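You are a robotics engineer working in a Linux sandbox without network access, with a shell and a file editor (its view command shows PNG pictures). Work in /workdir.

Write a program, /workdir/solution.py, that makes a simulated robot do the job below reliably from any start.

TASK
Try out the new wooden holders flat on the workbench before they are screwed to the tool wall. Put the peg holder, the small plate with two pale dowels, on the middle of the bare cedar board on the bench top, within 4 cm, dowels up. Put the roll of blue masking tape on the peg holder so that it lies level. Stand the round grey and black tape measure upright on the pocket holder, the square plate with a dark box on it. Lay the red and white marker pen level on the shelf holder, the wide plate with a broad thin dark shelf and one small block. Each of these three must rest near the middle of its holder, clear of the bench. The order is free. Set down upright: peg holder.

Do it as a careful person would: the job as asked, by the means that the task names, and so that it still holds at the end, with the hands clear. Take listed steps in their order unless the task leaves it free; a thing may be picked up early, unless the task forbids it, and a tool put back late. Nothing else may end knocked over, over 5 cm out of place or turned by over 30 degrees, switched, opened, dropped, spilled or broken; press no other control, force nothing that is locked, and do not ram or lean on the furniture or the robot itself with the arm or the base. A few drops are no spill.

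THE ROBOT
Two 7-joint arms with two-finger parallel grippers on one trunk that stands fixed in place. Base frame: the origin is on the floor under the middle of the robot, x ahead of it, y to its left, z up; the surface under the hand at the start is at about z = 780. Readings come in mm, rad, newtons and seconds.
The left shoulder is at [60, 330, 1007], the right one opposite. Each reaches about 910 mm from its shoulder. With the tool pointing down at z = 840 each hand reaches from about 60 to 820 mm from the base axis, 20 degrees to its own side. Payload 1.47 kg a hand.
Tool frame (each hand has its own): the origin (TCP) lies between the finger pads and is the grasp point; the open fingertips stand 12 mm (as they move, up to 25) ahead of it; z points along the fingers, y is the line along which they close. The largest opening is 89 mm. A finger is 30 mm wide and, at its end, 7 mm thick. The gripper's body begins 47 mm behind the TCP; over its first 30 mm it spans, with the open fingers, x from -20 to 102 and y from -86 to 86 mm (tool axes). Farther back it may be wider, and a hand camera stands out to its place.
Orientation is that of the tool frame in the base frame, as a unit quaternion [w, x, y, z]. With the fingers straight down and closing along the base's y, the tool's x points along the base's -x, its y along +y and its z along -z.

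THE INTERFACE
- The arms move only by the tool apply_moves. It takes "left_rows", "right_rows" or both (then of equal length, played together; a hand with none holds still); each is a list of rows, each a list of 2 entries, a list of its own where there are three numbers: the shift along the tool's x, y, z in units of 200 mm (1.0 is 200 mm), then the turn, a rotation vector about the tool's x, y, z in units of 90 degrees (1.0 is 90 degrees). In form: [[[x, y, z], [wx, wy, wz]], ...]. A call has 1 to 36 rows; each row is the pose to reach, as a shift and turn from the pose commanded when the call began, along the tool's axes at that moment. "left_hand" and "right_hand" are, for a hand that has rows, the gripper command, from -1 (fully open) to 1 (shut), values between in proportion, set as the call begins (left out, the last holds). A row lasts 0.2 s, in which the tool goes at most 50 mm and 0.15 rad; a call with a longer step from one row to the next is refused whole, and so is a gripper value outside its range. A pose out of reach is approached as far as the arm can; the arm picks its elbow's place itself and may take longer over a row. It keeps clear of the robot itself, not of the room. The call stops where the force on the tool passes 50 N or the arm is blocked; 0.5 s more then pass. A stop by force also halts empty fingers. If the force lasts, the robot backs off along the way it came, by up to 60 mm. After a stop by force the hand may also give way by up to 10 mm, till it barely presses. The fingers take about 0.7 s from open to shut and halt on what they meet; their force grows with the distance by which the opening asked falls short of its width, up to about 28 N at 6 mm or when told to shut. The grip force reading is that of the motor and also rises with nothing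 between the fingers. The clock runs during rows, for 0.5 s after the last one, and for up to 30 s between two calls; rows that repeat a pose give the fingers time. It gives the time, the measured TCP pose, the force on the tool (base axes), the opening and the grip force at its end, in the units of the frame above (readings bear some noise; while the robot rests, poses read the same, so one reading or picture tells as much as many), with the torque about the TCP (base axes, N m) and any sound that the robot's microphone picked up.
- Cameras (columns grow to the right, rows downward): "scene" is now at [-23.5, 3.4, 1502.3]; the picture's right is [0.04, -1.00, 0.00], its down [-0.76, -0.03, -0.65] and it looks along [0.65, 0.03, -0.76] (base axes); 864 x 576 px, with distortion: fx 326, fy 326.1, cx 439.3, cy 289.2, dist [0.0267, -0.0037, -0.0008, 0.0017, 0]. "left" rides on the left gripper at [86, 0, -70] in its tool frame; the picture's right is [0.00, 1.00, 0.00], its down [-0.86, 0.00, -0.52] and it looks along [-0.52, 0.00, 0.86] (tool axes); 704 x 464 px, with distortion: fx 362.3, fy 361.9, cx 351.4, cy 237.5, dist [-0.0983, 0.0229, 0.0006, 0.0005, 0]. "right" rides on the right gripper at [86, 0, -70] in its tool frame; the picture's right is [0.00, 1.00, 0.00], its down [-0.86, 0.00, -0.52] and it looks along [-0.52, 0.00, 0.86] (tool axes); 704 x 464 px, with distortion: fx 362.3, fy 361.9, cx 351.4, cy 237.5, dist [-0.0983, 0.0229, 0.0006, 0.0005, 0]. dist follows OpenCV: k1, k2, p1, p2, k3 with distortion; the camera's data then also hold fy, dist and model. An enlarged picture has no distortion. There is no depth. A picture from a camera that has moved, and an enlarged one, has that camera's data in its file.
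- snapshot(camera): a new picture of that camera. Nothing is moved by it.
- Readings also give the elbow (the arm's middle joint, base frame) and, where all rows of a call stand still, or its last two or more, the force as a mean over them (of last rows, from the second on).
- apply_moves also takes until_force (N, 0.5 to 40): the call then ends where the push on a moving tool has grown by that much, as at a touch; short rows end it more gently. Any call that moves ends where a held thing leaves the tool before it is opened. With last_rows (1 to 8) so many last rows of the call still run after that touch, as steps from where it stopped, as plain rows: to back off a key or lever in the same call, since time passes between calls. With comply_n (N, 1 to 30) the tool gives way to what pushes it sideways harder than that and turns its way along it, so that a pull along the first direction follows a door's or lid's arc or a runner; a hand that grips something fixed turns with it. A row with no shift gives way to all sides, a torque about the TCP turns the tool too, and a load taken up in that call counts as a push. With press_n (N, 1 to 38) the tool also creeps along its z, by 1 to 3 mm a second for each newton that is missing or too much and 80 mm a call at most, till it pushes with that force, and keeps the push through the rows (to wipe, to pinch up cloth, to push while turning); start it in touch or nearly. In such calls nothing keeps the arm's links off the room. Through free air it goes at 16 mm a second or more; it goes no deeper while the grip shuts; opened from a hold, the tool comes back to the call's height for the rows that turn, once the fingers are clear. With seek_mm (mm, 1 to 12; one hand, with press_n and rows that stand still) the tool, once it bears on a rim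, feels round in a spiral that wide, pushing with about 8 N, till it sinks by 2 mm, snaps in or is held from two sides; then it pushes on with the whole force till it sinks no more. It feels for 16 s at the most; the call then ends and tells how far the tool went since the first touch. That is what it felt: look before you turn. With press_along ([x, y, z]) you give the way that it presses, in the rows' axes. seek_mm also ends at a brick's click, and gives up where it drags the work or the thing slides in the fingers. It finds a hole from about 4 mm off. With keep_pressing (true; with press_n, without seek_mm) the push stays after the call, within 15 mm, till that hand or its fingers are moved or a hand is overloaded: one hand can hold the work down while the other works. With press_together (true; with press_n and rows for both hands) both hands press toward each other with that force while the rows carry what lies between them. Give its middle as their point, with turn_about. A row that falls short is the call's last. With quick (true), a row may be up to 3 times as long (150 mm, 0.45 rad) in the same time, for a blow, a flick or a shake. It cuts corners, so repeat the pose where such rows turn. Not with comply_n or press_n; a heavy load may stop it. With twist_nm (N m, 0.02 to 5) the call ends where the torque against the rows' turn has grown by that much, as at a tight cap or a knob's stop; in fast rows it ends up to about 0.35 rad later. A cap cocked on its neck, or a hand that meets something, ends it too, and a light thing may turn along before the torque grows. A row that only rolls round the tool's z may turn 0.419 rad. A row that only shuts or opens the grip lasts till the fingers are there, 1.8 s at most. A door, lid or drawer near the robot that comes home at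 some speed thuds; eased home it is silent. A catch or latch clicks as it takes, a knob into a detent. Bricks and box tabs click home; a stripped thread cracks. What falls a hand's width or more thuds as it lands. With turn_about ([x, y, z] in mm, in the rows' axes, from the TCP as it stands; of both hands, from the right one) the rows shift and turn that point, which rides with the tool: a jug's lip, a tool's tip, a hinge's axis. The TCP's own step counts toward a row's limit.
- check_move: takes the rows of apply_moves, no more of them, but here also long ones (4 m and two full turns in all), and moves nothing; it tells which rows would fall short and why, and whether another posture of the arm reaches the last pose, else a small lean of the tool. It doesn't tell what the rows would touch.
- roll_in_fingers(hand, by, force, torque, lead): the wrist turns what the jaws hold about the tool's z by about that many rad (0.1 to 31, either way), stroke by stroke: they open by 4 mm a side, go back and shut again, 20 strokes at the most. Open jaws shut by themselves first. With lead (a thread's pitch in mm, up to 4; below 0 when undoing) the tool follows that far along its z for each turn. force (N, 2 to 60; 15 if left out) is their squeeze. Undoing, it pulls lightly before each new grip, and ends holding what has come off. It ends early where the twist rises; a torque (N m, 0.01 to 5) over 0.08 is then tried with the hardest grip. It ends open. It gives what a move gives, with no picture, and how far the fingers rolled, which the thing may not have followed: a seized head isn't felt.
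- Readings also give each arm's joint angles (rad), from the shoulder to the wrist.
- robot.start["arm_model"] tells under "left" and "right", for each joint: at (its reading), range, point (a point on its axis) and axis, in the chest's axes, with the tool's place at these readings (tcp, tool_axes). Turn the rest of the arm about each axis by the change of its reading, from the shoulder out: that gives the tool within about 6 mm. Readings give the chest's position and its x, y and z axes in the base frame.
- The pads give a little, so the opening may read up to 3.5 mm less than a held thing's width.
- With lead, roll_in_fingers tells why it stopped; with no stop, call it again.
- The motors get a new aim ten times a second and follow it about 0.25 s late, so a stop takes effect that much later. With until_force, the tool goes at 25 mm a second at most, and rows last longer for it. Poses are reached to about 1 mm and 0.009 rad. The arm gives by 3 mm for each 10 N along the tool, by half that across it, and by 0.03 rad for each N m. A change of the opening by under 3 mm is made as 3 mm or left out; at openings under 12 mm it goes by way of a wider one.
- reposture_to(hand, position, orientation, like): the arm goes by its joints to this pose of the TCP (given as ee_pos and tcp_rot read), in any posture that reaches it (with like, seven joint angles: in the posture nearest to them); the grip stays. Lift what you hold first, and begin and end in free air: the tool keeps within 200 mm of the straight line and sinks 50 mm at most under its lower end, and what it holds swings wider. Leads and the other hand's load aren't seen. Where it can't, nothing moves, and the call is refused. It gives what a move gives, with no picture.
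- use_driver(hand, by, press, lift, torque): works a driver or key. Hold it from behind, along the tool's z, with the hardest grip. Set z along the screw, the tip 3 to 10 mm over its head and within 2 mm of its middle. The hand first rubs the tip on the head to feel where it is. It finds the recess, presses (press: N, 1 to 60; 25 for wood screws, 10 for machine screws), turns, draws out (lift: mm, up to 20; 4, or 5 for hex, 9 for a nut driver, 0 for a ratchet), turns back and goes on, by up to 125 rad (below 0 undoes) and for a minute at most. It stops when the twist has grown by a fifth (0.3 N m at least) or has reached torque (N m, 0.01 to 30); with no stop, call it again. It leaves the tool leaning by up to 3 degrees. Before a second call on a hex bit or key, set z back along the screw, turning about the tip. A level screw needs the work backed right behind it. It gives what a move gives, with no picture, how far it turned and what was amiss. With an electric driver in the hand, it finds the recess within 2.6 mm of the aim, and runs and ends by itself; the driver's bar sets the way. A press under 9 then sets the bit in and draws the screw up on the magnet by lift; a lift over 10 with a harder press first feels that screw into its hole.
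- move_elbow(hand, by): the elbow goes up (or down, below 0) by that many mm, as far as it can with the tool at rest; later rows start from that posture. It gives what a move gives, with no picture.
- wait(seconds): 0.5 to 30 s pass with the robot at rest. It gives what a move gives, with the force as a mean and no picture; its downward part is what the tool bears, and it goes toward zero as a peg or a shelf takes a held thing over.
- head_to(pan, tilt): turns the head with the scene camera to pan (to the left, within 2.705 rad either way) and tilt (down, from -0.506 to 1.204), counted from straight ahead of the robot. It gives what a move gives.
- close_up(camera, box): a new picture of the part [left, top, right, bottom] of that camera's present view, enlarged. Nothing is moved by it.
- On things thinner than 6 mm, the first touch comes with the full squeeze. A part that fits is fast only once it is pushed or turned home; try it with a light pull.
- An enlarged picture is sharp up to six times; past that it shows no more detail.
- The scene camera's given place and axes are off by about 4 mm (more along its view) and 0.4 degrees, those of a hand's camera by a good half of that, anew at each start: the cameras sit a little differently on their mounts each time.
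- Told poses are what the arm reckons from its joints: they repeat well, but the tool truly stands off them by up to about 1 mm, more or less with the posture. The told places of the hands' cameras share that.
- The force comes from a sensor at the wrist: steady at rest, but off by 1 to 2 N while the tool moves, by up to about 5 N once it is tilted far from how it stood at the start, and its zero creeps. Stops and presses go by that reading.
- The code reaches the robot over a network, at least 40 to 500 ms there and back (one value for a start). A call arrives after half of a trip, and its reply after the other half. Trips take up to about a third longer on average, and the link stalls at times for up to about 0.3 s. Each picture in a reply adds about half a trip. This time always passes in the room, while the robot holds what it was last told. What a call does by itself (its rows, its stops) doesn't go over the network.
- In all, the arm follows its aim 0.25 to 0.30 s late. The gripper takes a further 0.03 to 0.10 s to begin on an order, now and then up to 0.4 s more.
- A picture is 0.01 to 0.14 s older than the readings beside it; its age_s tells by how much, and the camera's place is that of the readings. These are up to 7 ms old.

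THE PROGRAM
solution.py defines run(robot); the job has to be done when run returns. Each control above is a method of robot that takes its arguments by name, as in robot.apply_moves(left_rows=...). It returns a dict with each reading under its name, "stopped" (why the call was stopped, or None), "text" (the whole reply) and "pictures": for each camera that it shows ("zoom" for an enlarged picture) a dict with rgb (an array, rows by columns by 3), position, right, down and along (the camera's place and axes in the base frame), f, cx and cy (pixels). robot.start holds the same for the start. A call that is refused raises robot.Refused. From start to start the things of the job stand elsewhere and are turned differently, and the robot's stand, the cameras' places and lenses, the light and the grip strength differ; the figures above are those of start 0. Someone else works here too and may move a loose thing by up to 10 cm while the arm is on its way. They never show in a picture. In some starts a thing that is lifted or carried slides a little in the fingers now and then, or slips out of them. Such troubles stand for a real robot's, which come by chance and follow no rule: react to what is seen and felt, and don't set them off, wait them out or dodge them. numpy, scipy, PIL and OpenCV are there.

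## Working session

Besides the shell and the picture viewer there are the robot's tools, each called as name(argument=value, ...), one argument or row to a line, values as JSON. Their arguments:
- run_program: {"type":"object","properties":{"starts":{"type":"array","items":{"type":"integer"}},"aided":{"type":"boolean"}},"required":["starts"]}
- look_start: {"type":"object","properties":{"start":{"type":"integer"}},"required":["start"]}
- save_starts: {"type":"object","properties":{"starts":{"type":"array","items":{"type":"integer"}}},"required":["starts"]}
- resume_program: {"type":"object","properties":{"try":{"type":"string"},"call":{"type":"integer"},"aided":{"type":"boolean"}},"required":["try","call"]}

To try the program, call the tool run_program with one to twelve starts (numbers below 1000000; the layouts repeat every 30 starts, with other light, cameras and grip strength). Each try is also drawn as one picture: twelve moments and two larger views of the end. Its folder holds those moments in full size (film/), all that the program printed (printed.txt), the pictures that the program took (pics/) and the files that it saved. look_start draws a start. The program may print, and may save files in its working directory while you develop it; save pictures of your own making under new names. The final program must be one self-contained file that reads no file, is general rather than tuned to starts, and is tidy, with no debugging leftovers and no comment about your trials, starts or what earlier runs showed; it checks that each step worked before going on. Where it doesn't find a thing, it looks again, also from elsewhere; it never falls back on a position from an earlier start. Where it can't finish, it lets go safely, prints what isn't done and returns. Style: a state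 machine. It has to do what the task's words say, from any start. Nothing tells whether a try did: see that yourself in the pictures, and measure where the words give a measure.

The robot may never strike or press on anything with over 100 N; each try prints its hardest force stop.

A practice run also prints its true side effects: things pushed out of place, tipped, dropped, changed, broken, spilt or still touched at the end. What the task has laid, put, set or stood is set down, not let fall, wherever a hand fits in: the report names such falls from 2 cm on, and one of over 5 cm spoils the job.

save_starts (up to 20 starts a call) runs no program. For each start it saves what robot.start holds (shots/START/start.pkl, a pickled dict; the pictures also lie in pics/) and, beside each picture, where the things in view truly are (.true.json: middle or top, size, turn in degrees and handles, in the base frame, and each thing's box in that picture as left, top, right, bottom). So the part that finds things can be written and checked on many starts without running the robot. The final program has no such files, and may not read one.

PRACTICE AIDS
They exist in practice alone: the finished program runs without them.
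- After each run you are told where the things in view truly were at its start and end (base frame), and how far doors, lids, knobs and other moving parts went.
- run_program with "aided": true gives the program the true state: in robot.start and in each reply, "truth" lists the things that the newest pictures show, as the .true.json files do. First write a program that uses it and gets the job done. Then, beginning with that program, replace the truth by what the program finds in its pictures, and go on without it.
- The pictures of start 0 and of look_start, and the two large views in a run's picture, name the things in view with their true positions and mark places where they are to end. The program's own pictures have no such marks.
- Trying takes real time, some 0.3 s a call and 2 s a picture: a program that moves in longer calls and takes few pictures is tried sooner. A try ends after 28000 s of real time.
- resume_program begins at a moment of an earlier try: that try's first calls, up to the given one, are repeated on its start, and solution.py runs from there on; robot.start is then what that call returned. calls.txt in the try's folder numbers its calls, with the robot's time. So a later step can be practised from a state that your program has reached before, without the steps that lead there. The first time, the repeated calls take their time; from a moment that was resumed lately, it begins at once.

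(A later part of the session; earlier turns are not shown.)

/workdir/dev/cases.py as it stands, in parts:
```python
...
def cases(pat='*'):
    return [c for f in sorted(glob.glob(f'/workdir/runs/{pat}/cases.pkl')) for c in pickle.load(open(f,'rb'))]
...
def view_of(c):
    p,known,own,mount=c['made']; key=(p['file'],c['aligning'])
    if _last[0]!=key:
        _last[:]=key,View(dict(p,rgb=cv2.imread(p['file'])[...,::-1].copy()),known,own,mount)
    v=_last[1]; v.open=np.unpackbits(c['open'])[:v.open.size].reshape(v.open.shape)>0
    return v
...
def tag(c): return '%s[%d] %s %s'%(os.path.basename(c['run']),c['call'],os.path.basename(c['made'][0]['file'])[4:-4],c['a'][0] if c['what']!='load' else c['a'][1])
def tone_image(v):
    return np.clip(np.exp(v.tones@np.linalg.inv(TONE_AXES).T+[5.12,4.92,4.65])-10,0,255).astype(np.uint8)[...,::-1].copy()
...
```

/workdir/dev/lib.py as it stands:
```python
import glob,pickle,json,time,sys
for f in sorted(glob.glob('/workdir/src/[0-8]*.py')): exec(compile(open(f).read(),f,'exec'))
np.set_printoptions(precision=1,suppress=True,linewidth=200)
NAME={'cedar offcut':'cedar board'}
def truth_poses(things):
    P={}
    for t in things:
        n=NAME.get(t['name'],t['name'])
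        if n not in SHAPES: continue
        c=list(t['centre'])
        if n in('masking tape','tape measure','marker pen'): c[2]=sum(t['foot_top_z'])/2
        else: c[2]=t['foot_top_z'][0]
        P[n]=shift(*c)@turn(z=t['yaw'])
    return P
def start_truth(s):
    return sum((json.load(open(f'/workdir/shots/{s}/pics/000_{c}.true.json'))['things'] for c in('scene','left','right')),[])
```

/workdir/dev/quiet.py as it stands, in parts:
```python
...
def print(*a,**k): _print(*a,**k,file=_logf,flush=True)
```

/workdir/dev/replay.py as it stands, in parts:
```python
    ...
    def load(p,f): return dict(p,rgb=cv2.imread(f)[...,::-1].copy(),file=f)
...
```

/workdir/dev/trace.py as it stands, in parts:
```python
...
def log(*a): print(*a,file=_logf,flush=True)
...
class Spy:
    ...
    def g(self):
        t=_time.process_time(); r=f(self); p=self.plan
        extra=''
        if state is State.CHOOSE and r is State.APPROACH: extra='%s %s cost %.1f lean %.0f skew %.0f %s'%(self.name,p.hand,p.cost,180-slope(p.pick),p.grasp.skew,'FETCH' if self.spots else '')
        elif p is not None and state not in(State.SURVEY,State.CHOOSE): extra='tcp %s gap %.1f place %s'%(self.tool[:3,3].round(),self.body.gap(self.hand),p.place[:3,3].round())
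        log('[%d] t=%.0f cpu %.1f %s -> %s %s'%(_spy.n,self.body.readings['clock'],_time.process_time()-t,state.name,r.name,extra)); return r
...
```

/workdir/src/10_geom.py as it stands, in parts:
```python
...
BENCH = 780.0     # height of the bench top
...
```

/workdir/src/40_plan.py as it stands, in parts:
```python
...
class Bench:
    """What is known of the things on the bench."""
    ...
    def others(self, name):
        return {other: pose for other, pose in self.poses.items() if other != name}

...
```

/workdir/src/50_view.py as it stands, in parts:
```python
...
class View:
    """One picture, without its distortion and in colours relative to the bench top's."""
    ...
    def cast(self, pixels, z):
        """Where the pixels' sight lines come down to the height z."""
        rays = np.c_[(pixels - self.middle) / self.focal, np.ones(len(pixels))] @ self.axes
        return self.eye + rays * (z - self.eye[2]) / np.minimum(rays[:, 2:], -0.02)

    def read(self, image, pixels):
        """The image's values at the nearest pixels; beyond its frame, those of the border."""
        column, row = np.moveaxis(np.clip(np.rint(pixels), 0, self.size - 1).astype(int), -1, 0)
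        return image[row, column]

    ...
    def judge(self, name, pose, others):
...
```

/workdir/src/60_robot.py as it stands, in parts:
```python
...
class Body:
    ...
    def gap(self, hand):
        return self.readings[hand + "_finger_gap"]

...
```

```bash
cd /workdir && cat > dev/brief.sh <<'EOF'
#!/bin/bash
# events of note in runs
for r in "$@"; do echo "== $r"; awk '/FORCED|LOST ->/{w=1} /(BACK_OFF|LIFT_AGAIN|PUT_BACK|SEEK_HOLDER|LOOK_AGAIN|LOOK_CLOSER) ->|REFUSED|Traceback|Error|FORCED/{print; next} /moved -1/&&!/^ *\[4\]/{print; next} /ERRBIG|GONE/&&!/^ *\[4\]/{print; next} /-> LOST/{print}' $r/log.txt | sed 's/ cpu [0-9.]*//; s/^ *//; s/ gap.*//' | cut -c1-170; done
EOF
chmod +x dev/brief.sh; dev/brief.sh runs/010_*; (export OMP_NUM_THREADS=1; grep -c FORCED runs/010_*/log.txt)
```

```text
== runs/010_start14
FORCED DROP marker pen [698.5 155.8 872.5]
[19] t=51 CARRY -> LOST tcp [698. 156. 872.]
[22] marker pen SEEN fallen 0.67 moved -1 [767. 178. 789.] err [-1. -1.  1.] tilt 0/54 top [774.0, 802.0]
[40] held 0.45 change [ -2.3 -14.8 -34.1] 22deg err [ -2. -16. -35.] tilt 22/54 top [790.0, 818.0] ERRBIG
FORCED DROP tape measure [ 420.  -245.2  942.6]
[62] t=122 CARRY -> LOST tcp [ 420. -245.  943.]
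[65] tape measure SEEN fallen 0.65 moved -1 [422. -35. 813.] err [-1.  0.  1.] tilt 0/1 top [780.0, 847.0]
FORCED DROP peg holder [592.8 107.3 918.1]
[104] t=197 CARRY -> LOST tcp [593. 107. 918.]
[107] peg holder SEEN fallen 0.67 moved -1 [575. 110. 780.] err [ 11.   2. -16.] tilt 0/0 top [796.0, 888.0] ERRBIG
[112] t=241 BACK_OFF -> CHOOSE tcp [559. 140. 967.]
FORCED DROP masking tape [441.3  44.4 928.8]
[152] t=302 CARRY -> LOST tcp [441.  44. 929.]
[155] masking tape SEEN fallen 0.85 moved -1 [432.  55. 792.] err [-0.  0.  0.] tilt 0/0 top [780.0, 805.0]
== runs/010_start15
FORCED DROP marker pen [532.4 129.5 869.1]
[19] t=61 CARRY -> LOST tcp [532. 130. 869.]
[22] marker pen SEEN fallen 0.75 moved -1 [607. 184. 789.] err [3. 1. 1.] tilt 0/145 top [774.0, 802.0]
FORCED DROP peg holder [519.9 -22.6 918. ]
[86] t=174 CARRY -> LOST tcp [520. -23. 918.]
[89] peg holder SEEN fallen 0.69 moved -1 [471.  35. 780.] err [2. 1. 0.] tilt 0/0 top [780.0, 872.0]
FORCED DROP masking tape [643.3 -98.1 965.8]
[128] t=272 CARRY -> LOST tcp [643. -98. 966.]
[131] masking tape SEEN fallen 0.88 moved -1 [491. -72. 792.] err [3. 1. 0.] tilt 0/180 top [780.0, 805.0]
== runs/010_start16
FORCED DROP marker pen [510.2 465.8 939.7]
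[19] t=56 CARRY -> LOST tcp [510. 466. 940.]
[22] marker pen SEEN fallen 0.71 moved -1 [545. 376. 789.] err [-1. -2. -1.] tilt 0/54 top [776.0, 804.0]
[30] t=76 BACK_OFF -> SURVEY tcp [537. 283. 907.]
FORCED DROP tape measure [ 392.6 -226.1  942.5]
[73] t=149 CARRY -> LOST tcp [ 393. -226.  942.]
[76] tape measure SEEN fallen 0.67 moved -1 [ 378. -205.  813.] err [-0. -0.  1.] tilt 0/1 top [780.0, 847.0]
[84] tape measure GONE near 0.04 v1.00 far 0.01 moved 0 [ 379. -204.  814.] err [1. 1. 1.] tilt 0/1 top [780.0, 847.0]
[85] t=181 BACK_OFF -> SURVEY tcp [ 400. -182.  927.]
[101] pocket holder GONE near 0.22 v0.64 far 0.22 moved 0 [ 408. -318.  780.] err [-1.  0.  0.] tilt 0/0 top [780.0, 856.0]
[104] t=217 SEEK_HOLDER -> CARRY tcp [ 394. -313. 1072.]
FORCED DROP peg holder [517.5 118.1 927.5]
[132] t=269 CARRY -> LOST tcp [518. 118. 928.]
[135] peg holder SEEN fallen 0.67 moved -1 [479. 122. 796.] err [ 1.  0. -5.] tilt 0/9 top [796.0, 898.0]
FORCED DROP masking tape [481.6  69.7 965.4]
[174] t=359 CARRY -> LOST tcp [482.  70. 965.]
[177] masking tape SEEN fallen 0.84 moved -1 [450.  80. 800.] err [ 1. -0. -2.] tilt 12/10 top [776.0, 828.0]
[184] t=383 BACK_OFF -> CHOOSE tcp [422. 156. 914.]
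== runs/010_start17
FORCED DROP marker pen [537.  228.6 877.5]
[19] t=52 CARRY -> LOST tcp [537. 229. 878.]
[22] marker pen SEEN fallen 0.76 moved -1 [570. 268. 789.] err [ 2. -3. -0.] tilt 0/0 top [780.0, 798.0]
[27] t=67 BACK_OFF -> CHOOSE tcp [570. 192. 916.]
[33] t=78 BACK_OFF -> CHOOSE tcp [530. 330. 918.]
[39] t=89 BACK_OFF -> CHOOSE tcp [569. 197. 917.]
[45] t=101 BACK_OFF -> CHOOSE tcp [530. 330. 919.]
FORCED DROP tape measure [ 384.8 -249.   916.3]
[86] t=174 CARRY -> LOST tcp [ 385. -249.  916.]
[89] tape measure SEEN fallen 0.65 moved -1 [ 378. -209.  813.] err [ 1. -1.  1.] tilt 0/1 top [780.0, 847.0]
FORCED DROP peg holder [506.8 -27.  919.8]
[128] t=254 CARRY -> LOST tcp [507. -27. 920.]
[131] peg holder SEEN fallen 0.67 moved -1 [475. -23. 787.] err [ -3.   1. -10.] tilt 8/0 top [796.0, 888.0] ERRBIG
[136] t=292 BACK_OFF -> CHOOSE tcp [439.  15. 970.]
[144] t=307 BACK_OFF -> CHOOSE tcp [480.  15. 986.]
== runs/010_start18
[14] t=42 GRIP -> LOST tcp [711. 276. 872.]
[17] marker pen SEEN fallen 0.79 moved -1 [730. 227. 789.] err [ 1. -0. -0.] tilt 0/0 top [780.0, 798.0]
[23] marker pen GONE near 0.14 v0.74 far 0.00 moved 0 [733. 227. 789.] err [23. 65. -1.] tilt 0/72 top [777.0, 803.0] ERRBIG
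[24] t=61 BACK_OFF -> SURVEY tcp [720. 305. 919.]
FORCED DROP marker pen [603.7 423.1 938.6]
[42] t=91 CARRY -> LOST tcp [604. 423. 939.]
[45] marker pen SEEN fallen 0.68 moved -1 [708. 359. 789.] err [ 89.  38. -87.] tilt 0/90 top [865.0, 887.0] ERRBIG
[49] marker pen GONE near 0.05 v0.77 far 0.24 fallen 0.24 moved 0 [708. 359. 789.] err [ 89.  38. -87.] tilt 0/90 top [865.0, 887.0] ERRBIG
[50] t=112 BACK_OFF -> SURVEY tcp [713. 410. 917.]
[53] marker pen SEEN near 0.69 v0.54 moved 0 [708. 358. 789.] err [ 89.  37. -87.] tilt 0/90 top [865.0, 887.0] ERRBIG
[57] marker pen GONE near 0.05 v0.79 far 0.24 fallen 0.24 moved 0 [708. 358. 789.] err [ 89.  37. -87.] tilt 0/90 top [865.0, 887.0] ERRBIG
[58] t=129 BACK_OFF -> SURVEY tcp [713. 410. 915.]
[61] marker pen SEEN near 0.69 v0.54 moved 0 [708. 359. 789.] err [ 89.  38. -87.] tilt 0/90 top [865.0, 887.0] ERRBIG
[65] marker pen GONE near 0.05 v0.77 far 0.29 fallen 0.29 moved 0 [708. 359. 789.] err [ 89.  38. -87.] tilt 0/90 top [865.0, 887.0] ERRBIG
[66] t=148 BACK_OFF -> SURVEY tcp [713. 411. 917.]
[69] marker pen SEEN near 0.69 v0.54 moved 0 [708. 359. 789.] err [ 89.  38. -87.] tilt 0/90 top [865.0, 887.0] ERRBIG
[73] marker pen GONE near 0.05 v0.76 far 0.25 fallen 0.34 moved 0 [708. 359. 789.] err [ 89.  38. -87.] tilt 0/90 top [865.0, 887.0] ERRBIG
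[74] t=167 BACK_OFF -> SURVEY tcp [713. 410. 917.]
[77] marker pen SEEN near 0.69 v0.54 moved 0 [708. 359. 789.] err [ 89.  38. -87.] tilt 0/90 top [865.0, 887.0] ERRBIG
[81] marker pen GONE near 0.05 v0.77 far 0.24 fallen 0.36 moved 0 [708. 359. 789.] err [ 89.  38. -87.] tilt 0/90 top [865.0, 887.0] ERRBIG
[82] t=186 BACK_OFF -> SURVEY tcp [714. 410. 916.]
[85] marker pen SEEN near 0.69 v0.54 moved 0 [708. 359. 789.] err [ 89.  38. -87.] tilt 0/90 top [865.0, 887.0] ERRBIG
[89] marker pen GONE near 0.05 v0.77 far 0.24 fallen 0.24 moved 0 [708. 359. 789.] err [ 89.  38. -87.] tilt 0/90 top [865.0, 887.0] ERRBIG
[90] t=204 BACK_OFF -> SURVEY tcp [714. 410. 916.]
[93] marker pen SEEN near 0.69 v0.54 moved 0 [708. 359. 789.] err [ 89.  38. -87.] tilt 0/90 top [865.0, 887.0] ERRBIG
FORCED DROP tape measure [ 358.1 -183.2  935.2]
[108] t=233 CARRY -> LOST tcp [ 358. -183.  935.]
[111] tape measure SEEN fallen 0.64 moved -1 [ 340. -146.  813.] err [1. 1. 1.] tilt 0/1 top [780.0, 847.0]
[111] marker pen SEEN near 0.69 v0.54 moved 0 [708. 359. 789.] err [ 89.  38. -87.] tilt 0/90 top [865.0, 887.0] ERRBIG
[125] t=276 PUT_BACK -> RELEASE tcp [ 335. -144.  854.]
[132] marker pen SEEN near 0.69 v0.54 moved 0 [708. 358. 789.] err [ 89.  37. -87.] tilt 0/90 top [865.0, 887.0] ERRBIG
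[144] t=308 CARRY -> LOST tcp [ 383. -201.  942.]
[147] tape measure SEEN fallen 0.63 moved -1 [ 357. -128.  798.] err [-1.  1.  2.] tilt 90/90 top [780.0, 812.0]
[147] marker pen SEEN near 0.69 v0.54 moved 1 [708. 359. 789.] err [ 89.  38. -87.] tilt 0/90 top [865.0, 887.0] ERRBIG
[171] marker pen SEEN near 0.69 v0.54 moved 0 [708. 359. 789.] err [ 89.  38. -87.] tilt 0/90 top [865.0, 887.0] ERRBIG
FORCED DROP peg holder [530.7  -5.9 919.1]
[186] t=394 CARRY -> LOST tcp [531.  -6. 919.]
[189] peg holder SEEN fallen 0.65 moved -1 [509.  63. 796.] err [1. 0. 0.] tilt 0/0 top [796.0, 888.0]
[189] marker pen SEEN near 0.70 v0.54 moved 0 [708. 359. 789.] err [ 89.  38. -87.] tilt 0/90 top [865.0, 887.0] ERRBIG
[213] marker pen SEEN near 0.70 v0.54 moved 0 [708. 358. 789.] err [ 89.  37. -87.] tilt 0/90 top [865.0, 887.0] ERRBIG
FORCED DROP masking tape [553.4  51.2 967.3]
[228] t=485 CARRY -> LOST tcp [553.  51. 967.]
[231] masking tape SEEN fallen 0.88 moved -1 [382.  76. 792.] err [-34.  10. -33.] tilt 0/140 top [774.0, 877.0] ERRBIG
[231] marker pen SEEN near 0.69 v0.54 moved 0 [708. 359. 789.] err [ 89.  38. -87.] tilt 0/90 top [865.0, 887.0] ERRBIG
[235] masking tape SEEN near 0.94 v0.96 moved 1 [382.  76. 792.] err [-34.  10. -33.] tilt 0/140 top [774.0, 877.0] ERRBIG
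[237] masking tape SEEN near 0.92 v0.89 moved 0 [382.  76. 792.] err [-34.  10. -33.] tilt 0/140 top [774.0, 877.0] ERRBIG
[239] masking tape SEEN near 0.89 v0.83 moved 0 [382.  76. 792.] err [-34.  10. -33.] tilt 0/140 top [774.0, 877.0] ERRBIG
[241] t=510 GRIP -> LOST tcp [413.  40. 913.]
[244] masking tape SEEN fallen 0.89 moved -1 [379.  20. 792.] err [ 1. -1. -1.] tilt 0/180 top [780.0, 805.0]
[244] marker pen SEEN near 0.69 v0.54 moved 0 [708. 359. 789.] err [ 89.  38. -87.] tilt 0/90 top [865.0, 887.0] ERRBIG
[270] marker pen SEEN near 0.70 v0.54 moved 0 [708. 359. 789.] err [ 89.  38. -87.] tilt 0/90 top [865.0, 887.0] ERRBIG
== runs/010_start19
FORCED DROP peg holder [460.5  59.2 926.9]
[68] t=133 CARRY -> LOST tcp [460.  59. 927.]
[71] peg holder SEEN fallen 0.70 moved -1 [445. 123. 790.] err [ 4.  1. -5.] tilt 10/10 top [780.0, 900.0]
== runs/010_start30
FORCED DROP marker pen [708.5 379.7 937. ]
[19] t=54 CARRY -> LOST tcp [708. 380. 937.]
[22] marker pen SEEN fallen 0.79 moved -1 [724. 268. 789.] err [11.  2. -8.] tilt 0/40 top [774.0, 820.0] ERRBIG
[27] t=66 BACK_OFF -> CHOOSE tcp [733. 192. 917.]
[43] t=106 PUT_BACK -> RELEASE tcp [710. 265. 810.]
[50] marker pen SEEN near 0.78 v0.85 moved 12 [723. 267. 789.] err [12.  2. -8.] tilt 0/54 top [774.0, 820.0] ERRBIG
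[54] marker pen SEEN near 0.64 v0.69 moved 12 [713. 261. 789.] err [ 2. -4. -8.] tilt 0/54 top [774.0, 820.0] ERRBIG
[56] marker pen SEEN near 0.47 v0.65 far 0.47 moved 2 [714. 263. 789.] err [ 3. -2. -8.] tilt 0/54 top [774.0, 820.0] ERRBIG
[58] marker pen SEEN near 0.39 v0.65 far 0.36 moved 1 [714. 262. 789.] err [ 3. -3. -8.] tilt 0/54 top [774.0, 820.0] ERRBIG
FORCED DROP tape measure [ 357.6 -221.9  944.1]
[90] t=184 CARRY -> LOST tcp [ 358. -222.  944.]
[93] tape measure SEEN fallen 0.56 moved -1 [ 347. -183.  889.] err [-1.  1.  1.] tilt 0/1 top [856.0, 923.0]
FORCED DROP masking tape [525.3 110.3 968.1]
[156] t=295 CARRY -> LOST tcp [525. 110. 968.]
[159] masking tape SEEN fallen 0.85 moved -1 [415.  76. 792.] err [1. 1. 0.] tilt 0/0 top [780.0, 805.0]
== runs/010_start32
FORCED DROP peg holder [461.9 100.5 928. ]
[68] t=125 CARRY -> LOST tcp [462. 100. 928.]
[71] peg holder SEEN fallen 0.68 moved -1 [435. 146. 780.] err [-1. -0.  0.] tilt 0/0 top [780.0, 872.0]
[102] t=208 BACK_OFF -> CHOOSE tcp [292.  53. 919.]
FORCED DROP masking tape [425.1  72.9 954. ]
[119] t=235 CARRY -> LOST tcp [425.  73. 954.]
[122] masking tape SEEN fallen 0.84 moved -1 [418.  98. 792.] err [ 0. -1.  0.] tilt 0/0 top [780.0, 805.0]
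runs/010_start14/log.txt:4
runs/010_start15/log.txt:3
runs/010_start16/log.txt:4
runs/010_start17/log.txt:3
runs/010_start18/log.txt:4
runs/010_start19/log.txt:1
runs/010_start30/log.txt:3
runs/010_start32/log.txt:2
```

```bash
cd /workdir && export OMP_NUM_THREADS=1; sed -i 's/    exec(compile(open(run+.\/solution.py.).read(),.sol.,.exec.),G)/    exec(compile(open(run+"\/solution.py").read(),"sol","exec"),G)/' dev/replay.py; ls -d runs/010_* | xargs -P2 -n1 python3 dev/replay.py; lg(){ awk -F'[][]' -v a=$2 -v b=$3 '$2>=a && $2<=b' runs/$1/log.txt | grep -E "$4|->|stopped|held" | sed 's/ cpu [0-9.]*//; s/^ *//; s/; the commanded.*//' | cut -c1-150; }; lg 010_start17 22 56 marker; echo; lg 010_start30 22 47 marker; echo; lg 010_start14 34 46 marker;  echo; lg 010_start18 120 170 "tape measure" | grep -v AIM
```

```text
/workdir/runs/010_start15 117
/workdir/runs/010_start14 127
/workdir/runs/010_start17 122
/workdir/runs/010_start16 152
/workdir/runs/010_start19 93
/workdir/runs/010_start30 128
Not done: the marker pen is not on the shelf holder; no way was found to put it there.
/workdir/runs/010_start18 209
/workdir/runs/010_start32 106
FORCED DROP marker pen [537.  228.6 877.5]
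[22] marker pen SEEN fallen 0.76 moved -1 [570. 268. 789.] err [ 2. -3. -0.] tilt 0/0 top [780.0, 798.0]
[22] t=57 SURVEY -> CHOOSE 
[22] t=57 CHOOSE -> APPROACH marker pen left cost 3.2 lean 8 skew 0 
[24] t=64 APPROACH -> AIM tcp [570. 192. 980.] gap 33.9 place [333. 317. 824.]
[26] marker pen SEEN near 0.75 v0.66 moved 2 [569. 269. 788.] err [ 1. -2. -1.] tilt 19/0 top [780.0, 798.0]
[26] t=65 AIM -> BACK_OFF tcp [569. 192. 917.] gap 33.9 place [333. 317. 824.]
[27] t=67 BACK_OFF -> CHOOSE tcp [570. 192. 916.] gap 33.9 place [333. 317. 824.]
[27] t=67 CHOOSE -> APPROACH marker pen left cost 3.4 lean 18 skew 0 
[30] t=75 APPROACH -> AIM tcp [529. 329. 993.] gap 33.9 place [324. 480. 824.]
[32] marker pen SEEN near 0.70 v0.81 moved 4 [570. 273. 789.] err [ 2.  2. -0.] tilt 0/0 top [780.0, 798.0]
[32] t=76 AIM -> BACK_OFF tcp [530. 331. 919.] gap 33.9 place [324. 480. 824.]
[33] t=78 BACK_OFF -> CHOOSE tcp [530. 330. 918.] gap 33.9 place [324. 480. 824.]
[33] t=78 CHOOSE -> APPROACH marker pen left cost 3.2 lean 8 skew 0 
[36] t=86 APPROACH -> AIM tcp [569. 197. 980.] gap 33.9 place [333. 317. 824.]
[38] marker pen SEEN near 0.75 v0.68 moved 4 [568. 269. 789.] err [ 0. -2. -0.] tilt 19/0 top [780.0, 798.0]
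[38] t=88 AIM -> BACK_OFF tcp [569. 196. 917.] gap 33.9 place [333. 317. 824.]
[39] t=89 BACK_OFF -> CHOOSE tcp [569. 197. 917.] gap 33.9 place [333. 317. 824.]
[39] t=89 CHOOSE -> APPROACH marker pen left cost 3.4 lean 18 skew 0 
[42] t=98 APPROACH -> AIM tcp [529. 330. 993.] gap 33.9 place [324. 480. 824.]
[44] marker pen SEEN near 0.73 v0.81 moved 4 [570. 273. 789.] err [ 2.  2. -0.] tilt 0/0 top [780.0, 798.0]
[44] t=99 AIM -> BACK_OFF tcp [529. 330. 919.] gap 33.9 place [324. 480. 824.]
[45] t=101 BACK_OFF -> CHOOSE tcp [530. 330. 919.] gap 33.9 place [324. 480. 824.]
[45] t=101 CHOOSE -> APPROACH marker pen left cost 3.2 lean 8 skew 0 
[48] t=109 APPROACH -> AIM tcp [569. 197. 980.] gap 33.9 place [333. 317. 824.]
[50] marker pen SEEN near 0.64 v0.69 moved 3 [569. 271. 789.] err [ 1. -0. -0.] tilt 0/0 top [780.0, 798.0]
[50] t=110 AIM -> AIM tcp [569. 196. 917.] gap 33.9 place [333. 317. 824.]
[52] marker pen SEEN near 0.54 v0.65 far 0.54 moved 0 [569. 271. 789.] err [ 1.  0. -0.] tilt 0/0 top [780.0, 798.0]
[52] t=115 AIM -> AIM tcp [568. 204. 847.] gap 33.9 place [333. 317. 824.]
[54] marker pen SEEN near 0.43 v0.63 far 0.43 moved 0 [569. 271. 789.] err [ 1.  0. -0.] tilt 0/0 top [780.0, 798.0]
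[54] t=118 AIM -> GRIP tcp [568. 210. 807.] gap 33.9 place [333. 317. 824.]
[56] t=122 GRIP -> CARRY tcp [568. 210. 852.] gap 20.0 place [333. 317. 824.]

[22] marker pen SEEN fallen 0.79 moved -1 [724. 268. 789.] err [11.  2. -8.] tilt 0/40 top [774.0, 820.0] ERRBIG
[22] t=58 SURVEY -> CHOOSE 
[22] t=58 CHOOSE -> APPROACH marker pen left cost 3.7 lean 8 skew 0 
[24] t=63 APPROACH -> AIM tcp [654. 208. 980.] gap 34.0 place [688. 287. 824.]
[26] marker pen SEEN near 0.72 v0.92 moved 13 [712. 270. 793.] err [-1.  4. -4.] tilt 16/40 top [774.0, 820.0]
[26] t=65 AIM -> BACK_OFF tcp [733. 192. 916.] gap 34.0 place [688. 287. 824.]
[27] t=66 BACK_OFF -> CHOOSE tcp [733. 192. 917.] gap 34.0 place [688. 287. 824.]
[27] t=66 CHOOSE -> APPROACH marker pen left cost 1.0 lean 16 skew 0 FETCH
[30] t=78 APPROACH -> AIM tcp [694. 239. 990.] gap 34.0 place [590. 124. 822.]
[32] marker pen SEEN near 0.72 v1.00 moved 2 [711. 268. 793.] err [-2.  2. -4.] tilt 16/40 top [774.0, 820.0]
[32] t=80 AIM -> AIM tcp [693. 240. 916.] gap 34.0 place [590. 124. 822.]
[34] marker pen SEEN near 0.63 v1.00 moved 3 [712. 271. 793.] err [-1.  5. -4.] tilt 16/40 top [774.0, 820.0]
[34] t=84 AIM -> AIM tcp [704. 253. 849.] gap 34.0 place [590. 124. 822.]
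[36] marker pen SEEN near 0.45 v1.00 far 0.52 moved 1 [711. 272. 793.] err [-2.  6. -4.] tilt 16/40 top [774.0, 820.0]
[36] t=86 AIM -> GRIP tcp [710. 265. 810.] gap 34.0 place [590. 124. 822.]
[38] t=91 GRIP -> CARRY tcp [709. 264. 928.] gap 16.4 place [590. 124. 822.]
[39] held 0.51 change [-1.5  0.4  1.8] 1deg err [-1.  6. -2.] tilt 15/53 top [892.0, 938.0]
[39] t=91 CARRY -> PUT_BACK tcp [709. 264. 928.] gap 16.4 place [590. 124. 822.]
[43] stopped: stopped in row 10 (left hand): the force on the tool changed by as much as was asked
[43] t=106 PUT_BACK -> RELEASE tcp [710. 265. 810.] gap 16.4 place [590. 124. 822.]
[47] marker pen SEEN near 0.68 v1.00 moved 3 [711. 268. 793.] err [-0.  3. -4.] tilt 15/54 top [774.0, 820.0]
[47] t=111 RELEASE -> SURVEY tcp [694. 242. 917.] gap 27.2 place [590. 124. 822.]

[34] t=76 CARRY -> CARRY tcp [486. 303. 942.] gap 18.1 place [486. 303. 827.]
[35] held 0.45 change [-0.3  0.9  0.3] 0deg err [ 0. -1.  1.] tilt 1/55 top [904.0, 935.0]
[36] t=77 CARRY -> LOWER tcp [485. 300. 942.] gap 17.6 place [486. 301. 827.]
[38] held 0.37 change [ 0.1 -0.2 -0.1] 0deg err [ 1. -1.  1.] tilt 0/54 top [806.0, 838.0]
[38] t=82 LOWER -> TOUCH_DOWN tcp [486. 301. 846.] gap 17.6 place [486. 301. 827.]
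[39] stopped: stopped in row 20 (left hand): the force on the tool changed by as much as was asked
[40] held 0.45 change [ -2.3 -14.8 -34.1] 22deg err [ -2. -16. -35.] tilt 22/54 top [790.0, 818.0] ERRBIG
[40] t=87 TOUCH_DOWN -> RELEASE tcp [486. 301. 826.] gap 17.6 place [486. 301. 827.]
[44] marker pen SEEN near 0.60 v0.67 moved 0 [483. 361. 805.] err [ 0. -1.  1.] tilt 0/54 top [790.0, 818.0]
[44] t=92 RELEASE -> SURVEY tcp [485. 291. 934.] gap 26.7 place [486. 301. 827.]

[121] t=267 GRIP -> CARRY tcp [ 335. -144.  916.] gap 31.9 place [ 436. -266.  897.]
[122] held 0.66 change [  1.1   3.1 -32.7] 5deg err [-1.  2.  0.] tilt 5/1 top [841.0, 909.0]
[122] t=267 CARRY -> PUT_BACK tcp [ 335. -144.  916.] gap 31.9 place [ 436. -266.  897.]
[125] stopped: stopped in row 8 (right hand): the force on the tool changed by as much as was asked
[125] t=276 PUT_BACK -> RELEASE tcp [ 335. -144.  854.] gap 31.9 place [ 436. -266.  897.]
[129] tape measure SEEN near 0.69 v1.00 moved 3 [ 336. -141.  813.] err [-2.  2.  0.] tilt 0/1 top [780.0, 847.0]
[129] t=280 RELEASE -> SURVEY tcp [ 335. -144.  965.] gap 43.7 place [ 436. -266.  897.]
[132] tape measure SEEN near 0.63 v1.00 moved 4 [ 339. -143.  813.] err [ 2. -0.  0.] tilt 0/1 top [780.0, 847.0]
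[132] t=284 SURVEY -> CHOOSE 
[132] t=284 CHOOSE -> APPROACH tape measure right cost 2.5 lean 15 skew 0 
[136] tape measure SEEN near 0.56 v1.00 moved 2 [ 340. -142.  813.] err [2. 1. 0.] tilt 0/1 top [780.0, 847.0]
[138] tape measure SEEN near 0.51 v1.00 far 0.53 moved 2 [ 338. -142.  813.] err [0. 1. 0.] tilt 0/1 top [780.0, 847.0]
[140] tape measure SEEN near 0.51 v1.00 far 0.52 moved 0 [ 338. -142.  813.] err [0. 1. 0.] tilt 0/1 top [780.0, 847.0]
[142] t=306 GRIP -> CARRY tcp [ 336. -144.  912.] gap 31.9 place [ 433. -264.  897.]
[143] held 0.58 change [ 0.7  0.5 -0.4] 0deg err [ 2.  1. -0.] tilt 1/0 top [870.0, 938.0]
[144] stopped: stopped in row 4 (right hand): the held thing left the tool
[144] t=308 CARRY -> LOST tcp [ 383. -201.  942.] gap 0.0 place [ 433. -264.  898.]
[144] t=308 LOST -> SURVEY tcp [ 383. -201.  942.] gap 0.0 place [ 433. -264.  898.]
[147] tape measure SEEN fallen 0.63 moved -1 [ 357. -128.  798.] err [-1.  1.  2.] tilt 90/90 top [780.0, 812.0]
[147] t=312 SURVEY -> CHOOSE 
[147] t=312 CHOOSE -> APPROACH tape measure right cost 8.6 lean 55 skew 0 
[151] tape measure SEEN near 0.42 v1.00 far 0.22 moved 5 [ 354. -125.  798.] err [-4.  4.  2.] tilt 90/90 top [780.0, 812.0]
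[153] tape measure SEEN near 0.32 v1.00 far 0.18 moved 2 [ 356. -126.  798.] err [-2.  3.  2.] tilt 90/90 top [780.0, 812.0]
[155] tape measure SEEN near 0.44 v0.61 far 0.09 moved 1 [ 355. -126.  798.] err [-4.  3.  2.] tilt 90/90 top [780.0, 812.0]
[157] t=342 GRIP -> CARRY tcp [ 359. -127.  879.] gap 72.5 place [ 438. -270.  886.]
[158] held 0.57 change [ 2.6  3.6 -6.3] 5deg err [-1.  4. -4.] tilt 95/90 top [856.0, 888.0]
[159] t=346 CARRY -> CARRY tcp [ 435. -273.  933.] gap 72.5 place [ 434. -274.  887.]
[160] held 0.56 change [-2.4 -0.2 -2. ] 5deg err [0. 5. 1.] tilt 5/5 top [898.0, 968.0]
[161] t=349 CARRY -> LOWER tcp [ 438. -275.  934.] gap 72.0 place [ 438. -275.  890.]
[163] held 0.57 change [ 0.8  0.9 -2. ] 3deg err [ 1.  6. -0.] tilt 12/1 top [872.0, 940.0]
[163] t=351 LOWER -> TOUCH_DOWN tcp [ 438. -276.  908.] gap 72.0 place [ 438. -276.  892.]
[164] stopped: stopped in row 16 (right hand): the force on the tool changed by as much as was asked
[165] held 0.46 change [-0.4 -0.1 -0.8] 2deg err [ 1.  6. -1.] tilt 15/1 top [856.0, 924.0]
[165] t=356 TOUCH_DOWN -> RELEASE tcp [ 438. -275.  893.] gap 72.0 place [ 438. -276.  892.]
[169] tape measure SEEN near 0.45 v1.00 far 0.25 moved 1 [ 435. -263.  889.] err [-1.  6.  1.] tilt 0/1 top [856.0, 923.0]
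[169] t=361 RELEASE -> SURVEY tcp [ 465. -332.  982.] gap 78.5 place [ 438. -276.  892.]
```

```bash
cd /workdir && cat > /tmp/t.py <<'EOF'
exec(open('/workdir/dev/cases.py').read())
ims=[]
for c in cases('010_start16'):
    if c['what']=='locate' and c['call'] in (82,84,101,104) and c['a'][0] in('tape measure','pocket holder'):
        v=view_of(c); n=c['a'][0]; g=v.judge(n,c['poses'][n],Bench(c['poses']).others(n)); print(tag(c),g.colour,g.edges,g.in_view)
        raw=cv2.imread(c['made'][0]['file']); im=tone_image(v); im[~v.open]=im[~v.open]//2+np.uint8([60,0,0])
        ims.append(np.hstack([cv2.resize(raw,(528,348)),cv2.resize(im,(528,348))]))
cv2.imwrite('v/a.png',np.vstack(ims[:3]))
EOF
OMP_NUM_THREADS=1 python3 /tmp/t.py
```

```text
010_start16[82] right tape measure 0.8339720089949559 0.4324621478006173 1.0
010_start16[84] right tape measure 0.2355691696366725 0.16488154013469516 1.0
010_start16[101] right pocket holder 0.5645944539429653 0.22166537527644598 0.7455357142857143
010_start16[104] zoom pocket holder 0.9835401360631608 0.6009897453034164 1.0
```

View /workdir/v/a.png

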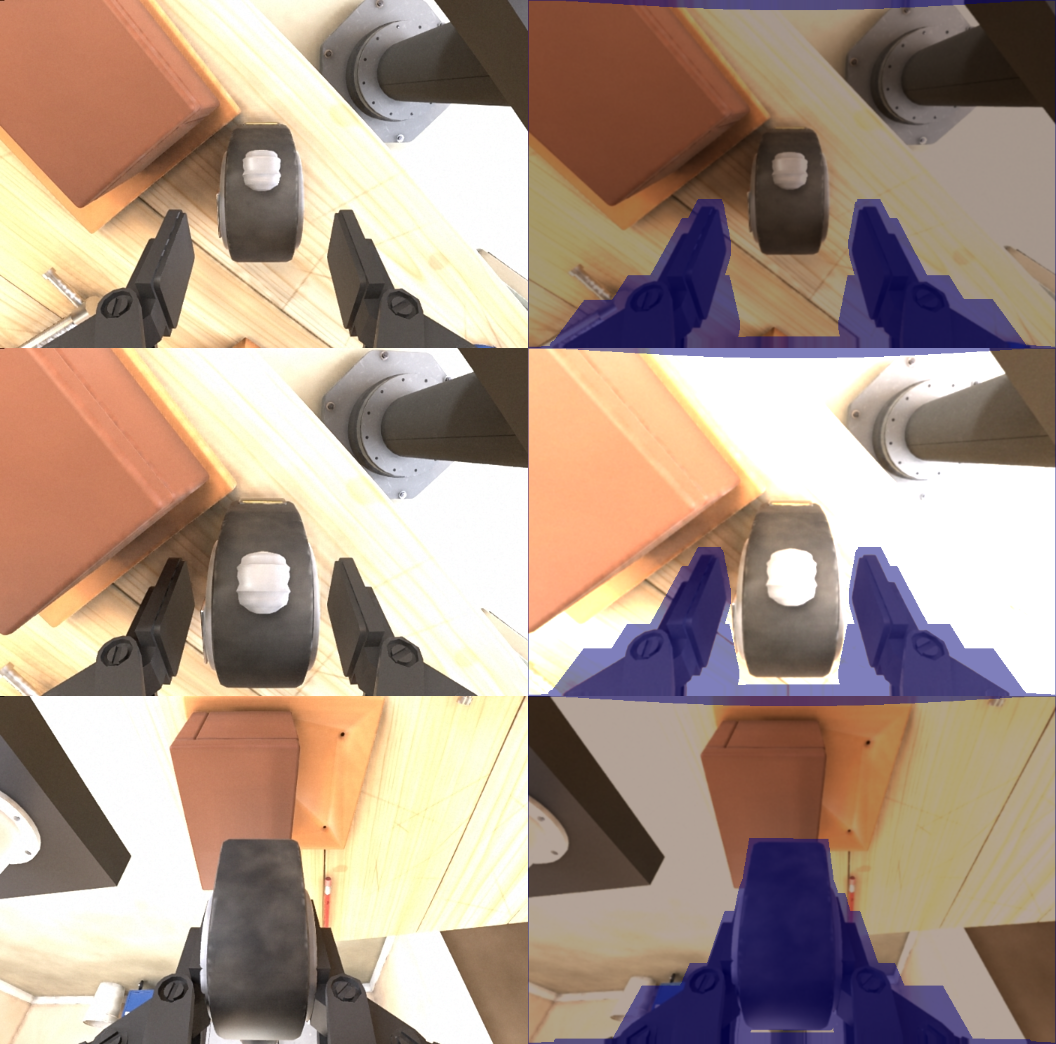

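```bash
cd /workdir && cat > /tmp/t.py <<'EOF'
exec(open('/workdir/dev/cases.py').read())
import collections
C=[c for c in cases() if not c['aligning']]
frac={}
for c in C:
    f=c['made'][0]['file']
    if f not in frac:
        im=cv2.imread(f); frac[f]=((im[...,2]>=250).mean(),(im[...,1]>=250).mean(),(im[...,0]>=250).mean())
pickle.dump(frac,open('/tmp/frac.pkl','wb'))
by=collections.defaultdict(list)
for f,x in frac.items(): by[f.split('/')[-3],f.split('_')[-1]].append(x)
for k,x in sorted(by.items()):
    x=np.array(x)
    if x[:,0].max()>.2: print(k,len(x),'median',np.round(np.median(x,0)*100),'max',np.round(x.max(0)*100))
print(len(frac),len(by))
EOF
OMP_NUM_THREADS=1 python3 /tmp/t.py
```

```text
('010_start16', 'right.png') 17 median [51. 36. 13.] max [60. 53. 31.]
1082 64
```

save_starts(
  starts=[30,31,32,33,34,35,36,37,38,39,40,41,42,43,44,45,46,47,48,49],
)

```text
shots/30: start.pkl, pics/000_scene.true.json, pics/000_right.true.json, pics/000_left.true.json
shots/31: start.pkl, pics/000_scene.true.json, pics/000_right.true.json, pics/000_left.true.json
shots/32: start.pkl, pics/000_scene.true.json, pics/000_right.true.json, pics/000_left.true.json
shots/33: start.pkl, pics/000_scene.true.json, pics/000_right.true.json, pics/000_left.true.json
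shots/34: start.pkl, pics/000_scene.true.json, pics/000_right.true.json, pics/000_left.true.json
shots/35: start.pkl, pics/000_scene.true.json, pics/000_right.true.json, pics/000_left.true.json
shots/36: start.pkl, pics/000_scene.true.json, pics/000_right.true.json, pics/000_left.true.json
shots/37: start.pkl, pics/000_scene.true.json, pics/000_right.true.json, pics/000_left.true.json
shots/38: start.pkl, pics/000_scene.true.json, pics/000_right.true.json, pics/000_left.true.json
shots/39: start.pkl, pics/000_scene.true.json, pics/000_right.true.json, pics/000_left.true.json
shots/40: start.pkl, pics/000_scene.true.json, pics/000_right.true.json, pics/000_left.true.json
shots/41: start.pkl, pics/000_scene.true.json, pics/000_right.true.json, pics/000_left.true.json
shots/42: start.pkl, pics/000_scene.true.json, pics/000_right.true.json, pics/000_left.true.json
shots/43: start.pkl, pics/000_scene.true.json, pics/000_right.true.json, pics/000_left.true.json
shots/44: start.pkl, pics/000_scene.true.json, pics/000_right.true.json, pics/000_left.true.json
shots/45: start.pkl, pics/000_scene.true.json, pics/000_right.true.json, pics/000_left.true.json
shots/46: start.pkl, pics/000_scene.true.json, pics/000_right.true.json, pics/000_left.true.json
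shots/47: start.pkl, pics/000_scene.true.json, pics/000_right.true.json, pics/000_left.true.json
shots/48: start.pkl, pics/000_scene.true.json, pics/000_right.true.json, pics/000_left.true.json
shots/49: start.pkl, pics/000_scene.true.json, pics/000_right.true.json, pics/000_left.true.json
```

save_starts(
  starts=[60,61,62,63,64,65,66,67,68,69,70,71,72,73,74,75,76,77,78,79],
)

```text
shots/60: start.pkl, pics/000_scene.true.json, pics/000_right.true.json, pics/000_left.true.json
shots/61: start.pkl, pics/000_scene.true.json, pics/000_right.true.json, pics/000_left.true.json
shots/62: start.pkl, pics/000_scene.true.json, pics/000_right.true.json, pics/000_left.true.json
shots/63: start.pkl, pics/000_scene.true.json, pics/000_right.true.json, pics/000_left.true.json
shots/64: start.pkl, pics/000_scene.true.json, pics/000_right.true.json, pics/000_left.true.json
shots/65: start.pkl, pics/000_scene.true.json, pics/000_right.true.json, pics/000_left.true.json
shots/66: start.pkl, pics/000_scene.true.json, pics/000_right.true.json, pics/000_left.true.json
shots/67: start.pkl, pics/000_scene.true.json, pics/000_right.true.json, pics/000_left.true.json
shots/68: start.pkl, pics/000_scene.true.json, pics/000_right.true.json, pics/000_left.true.json
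shots/69: start.pkl, pics/000_scene.true.json, pics/000_right.true.json, pics/000_left.true.json
shots/70: start.pkl, pics/000_scene.true.json, pics/000_right.true.json, pics/000_left.true.json
shots/71: start.pkl, pics/000_scene.true.json, pics/000_right.true.json, pics/000_left.true.json
shots/72: start.pkl, pics/000_scene.true.json, pics/000_right.true.json, pics/000_left.true.json
shots/73: start.pkl, pics/000_scene.true.json, pics/000_right.true.json, pics/000_left.true.json
shots/74: start.pkl, pics/000_scene.true.json, pics/000_right.true.json, pics/000_left.true.json
shots/75: start.pkl, pics/000_scene.true.json, pics/000_right.true.json, pics/000_left.true.json
shots/76: start.pkl, pics/000_scene.true.json, pics/000_right.true.json, pics/000_left.true.json
shots/77: start.pkl, pics/000_scene.true.json, pics/000_right.true.json, pics/000_left.true.json
shots/78: start.pkl, pics/000_scene.true.json, pics/000_right.true.json, pics/000_left.true.json
shots/79: start.pkl, pics/000_scene.true.json, pics/000_right.true.json, pics/000_left.true.json
```

save_starts(
  starts=[90,91,92,93,94,95,96,97,98,99,100,101,102,103,104,105,106,107,108,109],
)

```text
shots/90: start.pkl, pics/000_scene.true.json, pics/000_right.true.json, pics/000_left.true.json
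shots/91: start.pkl, pics/000_scene.true.json, pics/000_right.true.json, pics/000_left.true.json
shots/92: start.pkl, pics/000_scene.true.json, pics/000_right.true.json, pics/000_left.true.json
shots/93: start.pkl, pics/000_scene.true.json, pics/000_right.true.json, pics/000_left.true.json
shots/94: start.pkl, pics/000_scene.true.json, pics/000_right.true.json, pics/000_left.true.json
shots/95: start.pkl, pics/000_scene.true.json, pics/000_right.true.json, pics/000_left.true.json
shots/96: start.pkl, pics/000_scene.true.json, pics/000_right.true.json, pics/000_left.true.json
shots/97: start.pkl, pics/000_scene.true.json, pics/000_right.true.json, pics/000_left.true.json
shots/98: start.pkl, pics/000_scene.true.json, pics/000_right.true.json, pics/000_left.true.json
shots/99: start.pkl, pics/000_scene.true.json, pics/000_right.true.json, pics/000_left.true.json
shots/100: start.pkl, pics/000_scene.true.json, pics/000_right.true.json, pics/000_left.true.json
shots/101: start.pkl, pics/000_scene.true.json, pics/000_right.true.json, pics/000_left.true.json
shots/102: start.pkl, pics/000_scene.true.json, pics/000_right.true.json, pics/000_left.true.json
shots/103: start.pkl, pics/000_scene.true.json, pics/000_right.true.json, pics/000_left.true.json
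shots/104: start.pkl, pics/000_scene.true.json, pics/000_right.true.json, pics/000_left.true.json
shots/105: start.pkl, pics/000_scene.true.json, pics/000_right.true.json, pics/000_left.true.json
shots/106: start.pkl, pics/000_scene.true.json, pics/000_right.true.json, pics/000_left.true.json
shots/107: start.pkl, pics/000_scene.true.json, pics/000_right.true.json, pics/000_left.true.json
shots/108: start.pkl, pics/000_scene.true.json, pics/000_right.true.json, pics/000_left.true.json
shots/109: start.pkl, pics/000_scene.true.json, pics/000_right.true.json, pics/000_left.true.json
```

```bash
cd /workdir && cat > /tmp/t.py <<'EOF'
exec(open('/workdir/dev/lib.py').read())
import os
rows=[]
for d in sorted(glob.glob('shots/*'),key=lambda s:int(s.split('/')[1])):
    s=int(d.split('/')[1]); st=pickle.load(open(d+'/start.pkl','rb'))
    for cam,p in st['pictures'].items():
        im=np.asarray(p['rgb']); v=View(p,{})
        px=np.mgrid[30:v.size[0]-30:6,30:v.size[1]-30:6].reshape(2,-1).T; x,y,_=v.cast(px,BENCH).T
        k=(x>330)&(x<850)&(np.abs(y)<500); q=np.clip(px[k]-24,0,np.array(im.shape[1::-1])-1); c=im[q[:,1],q[:,0]]
        c=c[(c[:,0].astype(int)-c[:,2])>15] if cam=='scene' else c
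        if len(c)>50: rows.append((s,cam,*np.median(c,0),(c[:,0]>=250).mean()))
for cam in('scene','left','right'):
    r=[x for x in rows if x[1]==cam]; a=np.array([x[2:] for x in r])
    print(cam,len(r),'R pct',np.percentile(a[:,0],[0,5,25,50,75,95,100]))
    print('  brightest',[(x[0],int(x[2]),int(x[3]),int(x[4]),round(x[5],2)) for x in sorted(r,key=lambda x:-x[5])[:5]])
    print('  darkest',[(x[0],int(x[2]),int(x[3]),int(x[4])) for x in sorted(r,key=lambda x:x[2])[:5]])
    rg=np.log((a[:,0]+10)/(a[:,1]+10)); gb=np.log((a[:,1]+10)/(a[:,2]+10)); print('  rg',np.round(np.percentile(rg,[0,5,50,95,100])*100),'gb',np.round(np.percentile(gb,[0,5,50,95,100])*100))
EOF
OMP_NUM_THREADS=1 python3 /tmp/t.py
```

```text
scene 80 R pct [114.  120.9 136.8 146.  153.  161.2 183. ]
  brightest [(73, 183, 149, 112, np.float64(0.03)), (5, 170, 138, 101, np.float64(0.01)), (67, 156, 135, 105, np.float64(0.01)), (35, 157, 124, 90, np.float64(0.0)), (98, 166, 126, 92, np.float64(0.0))]
  darkest [(41, 114, 103, 78), (14, 119, 93, 68), (91, 119, 91, 65), (94, 119, 97, 71), (101, 121, 96, 70)]
  rg [ 9. 19. 22. 26. 30.] gb [22. 23. 27. 30. 31.]
left 80 R pct [114.  135.8 146.5 152.8 160.  169.2 186. ]
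  brightest [(9, 174, 136, 109, np.float64(0.02)), (99, 149, 119, 90, np.float64(0.01)), (35, 166, 131, 100, np.float64(0.01)), (46, 186, 138, 101, np.float64(0.01)), (37, 152, 116, 84, np.float64(0.0))]
  darkest [(95, 114, 93, 72), (40, 121, 93, 70), (61, 132, 103, 77), (10, 133, 103, 76), (12, 136, 109, 82)]
  rg [16. 19. 25. 29. 34.] gb [20. 22. 26. 30. 41.]
right 80 R pct [118.  130.9 146.  151.  160.  177.  232. ]
  brightest [(16, 232, 179, 135, np.float64(0.29)), (4, 184, 149, 114, np.float64(0.06)), (103, 169, 128, 94, np.float64(0.01)), (91, 175, 131, 97, np.float64(0.0)), (8, 177, 133, 97, np.float64(0.0))]
  darkest [(15, 118, 90, 67), (107, 127, 91, 65), (3, 129, 94, 68), (7, 129, 103, 77), (66, 131, 96, 69)]
  rg [14. 20. 25. 32. 36.] gb [23. 24. 27. 32. 35.]
```

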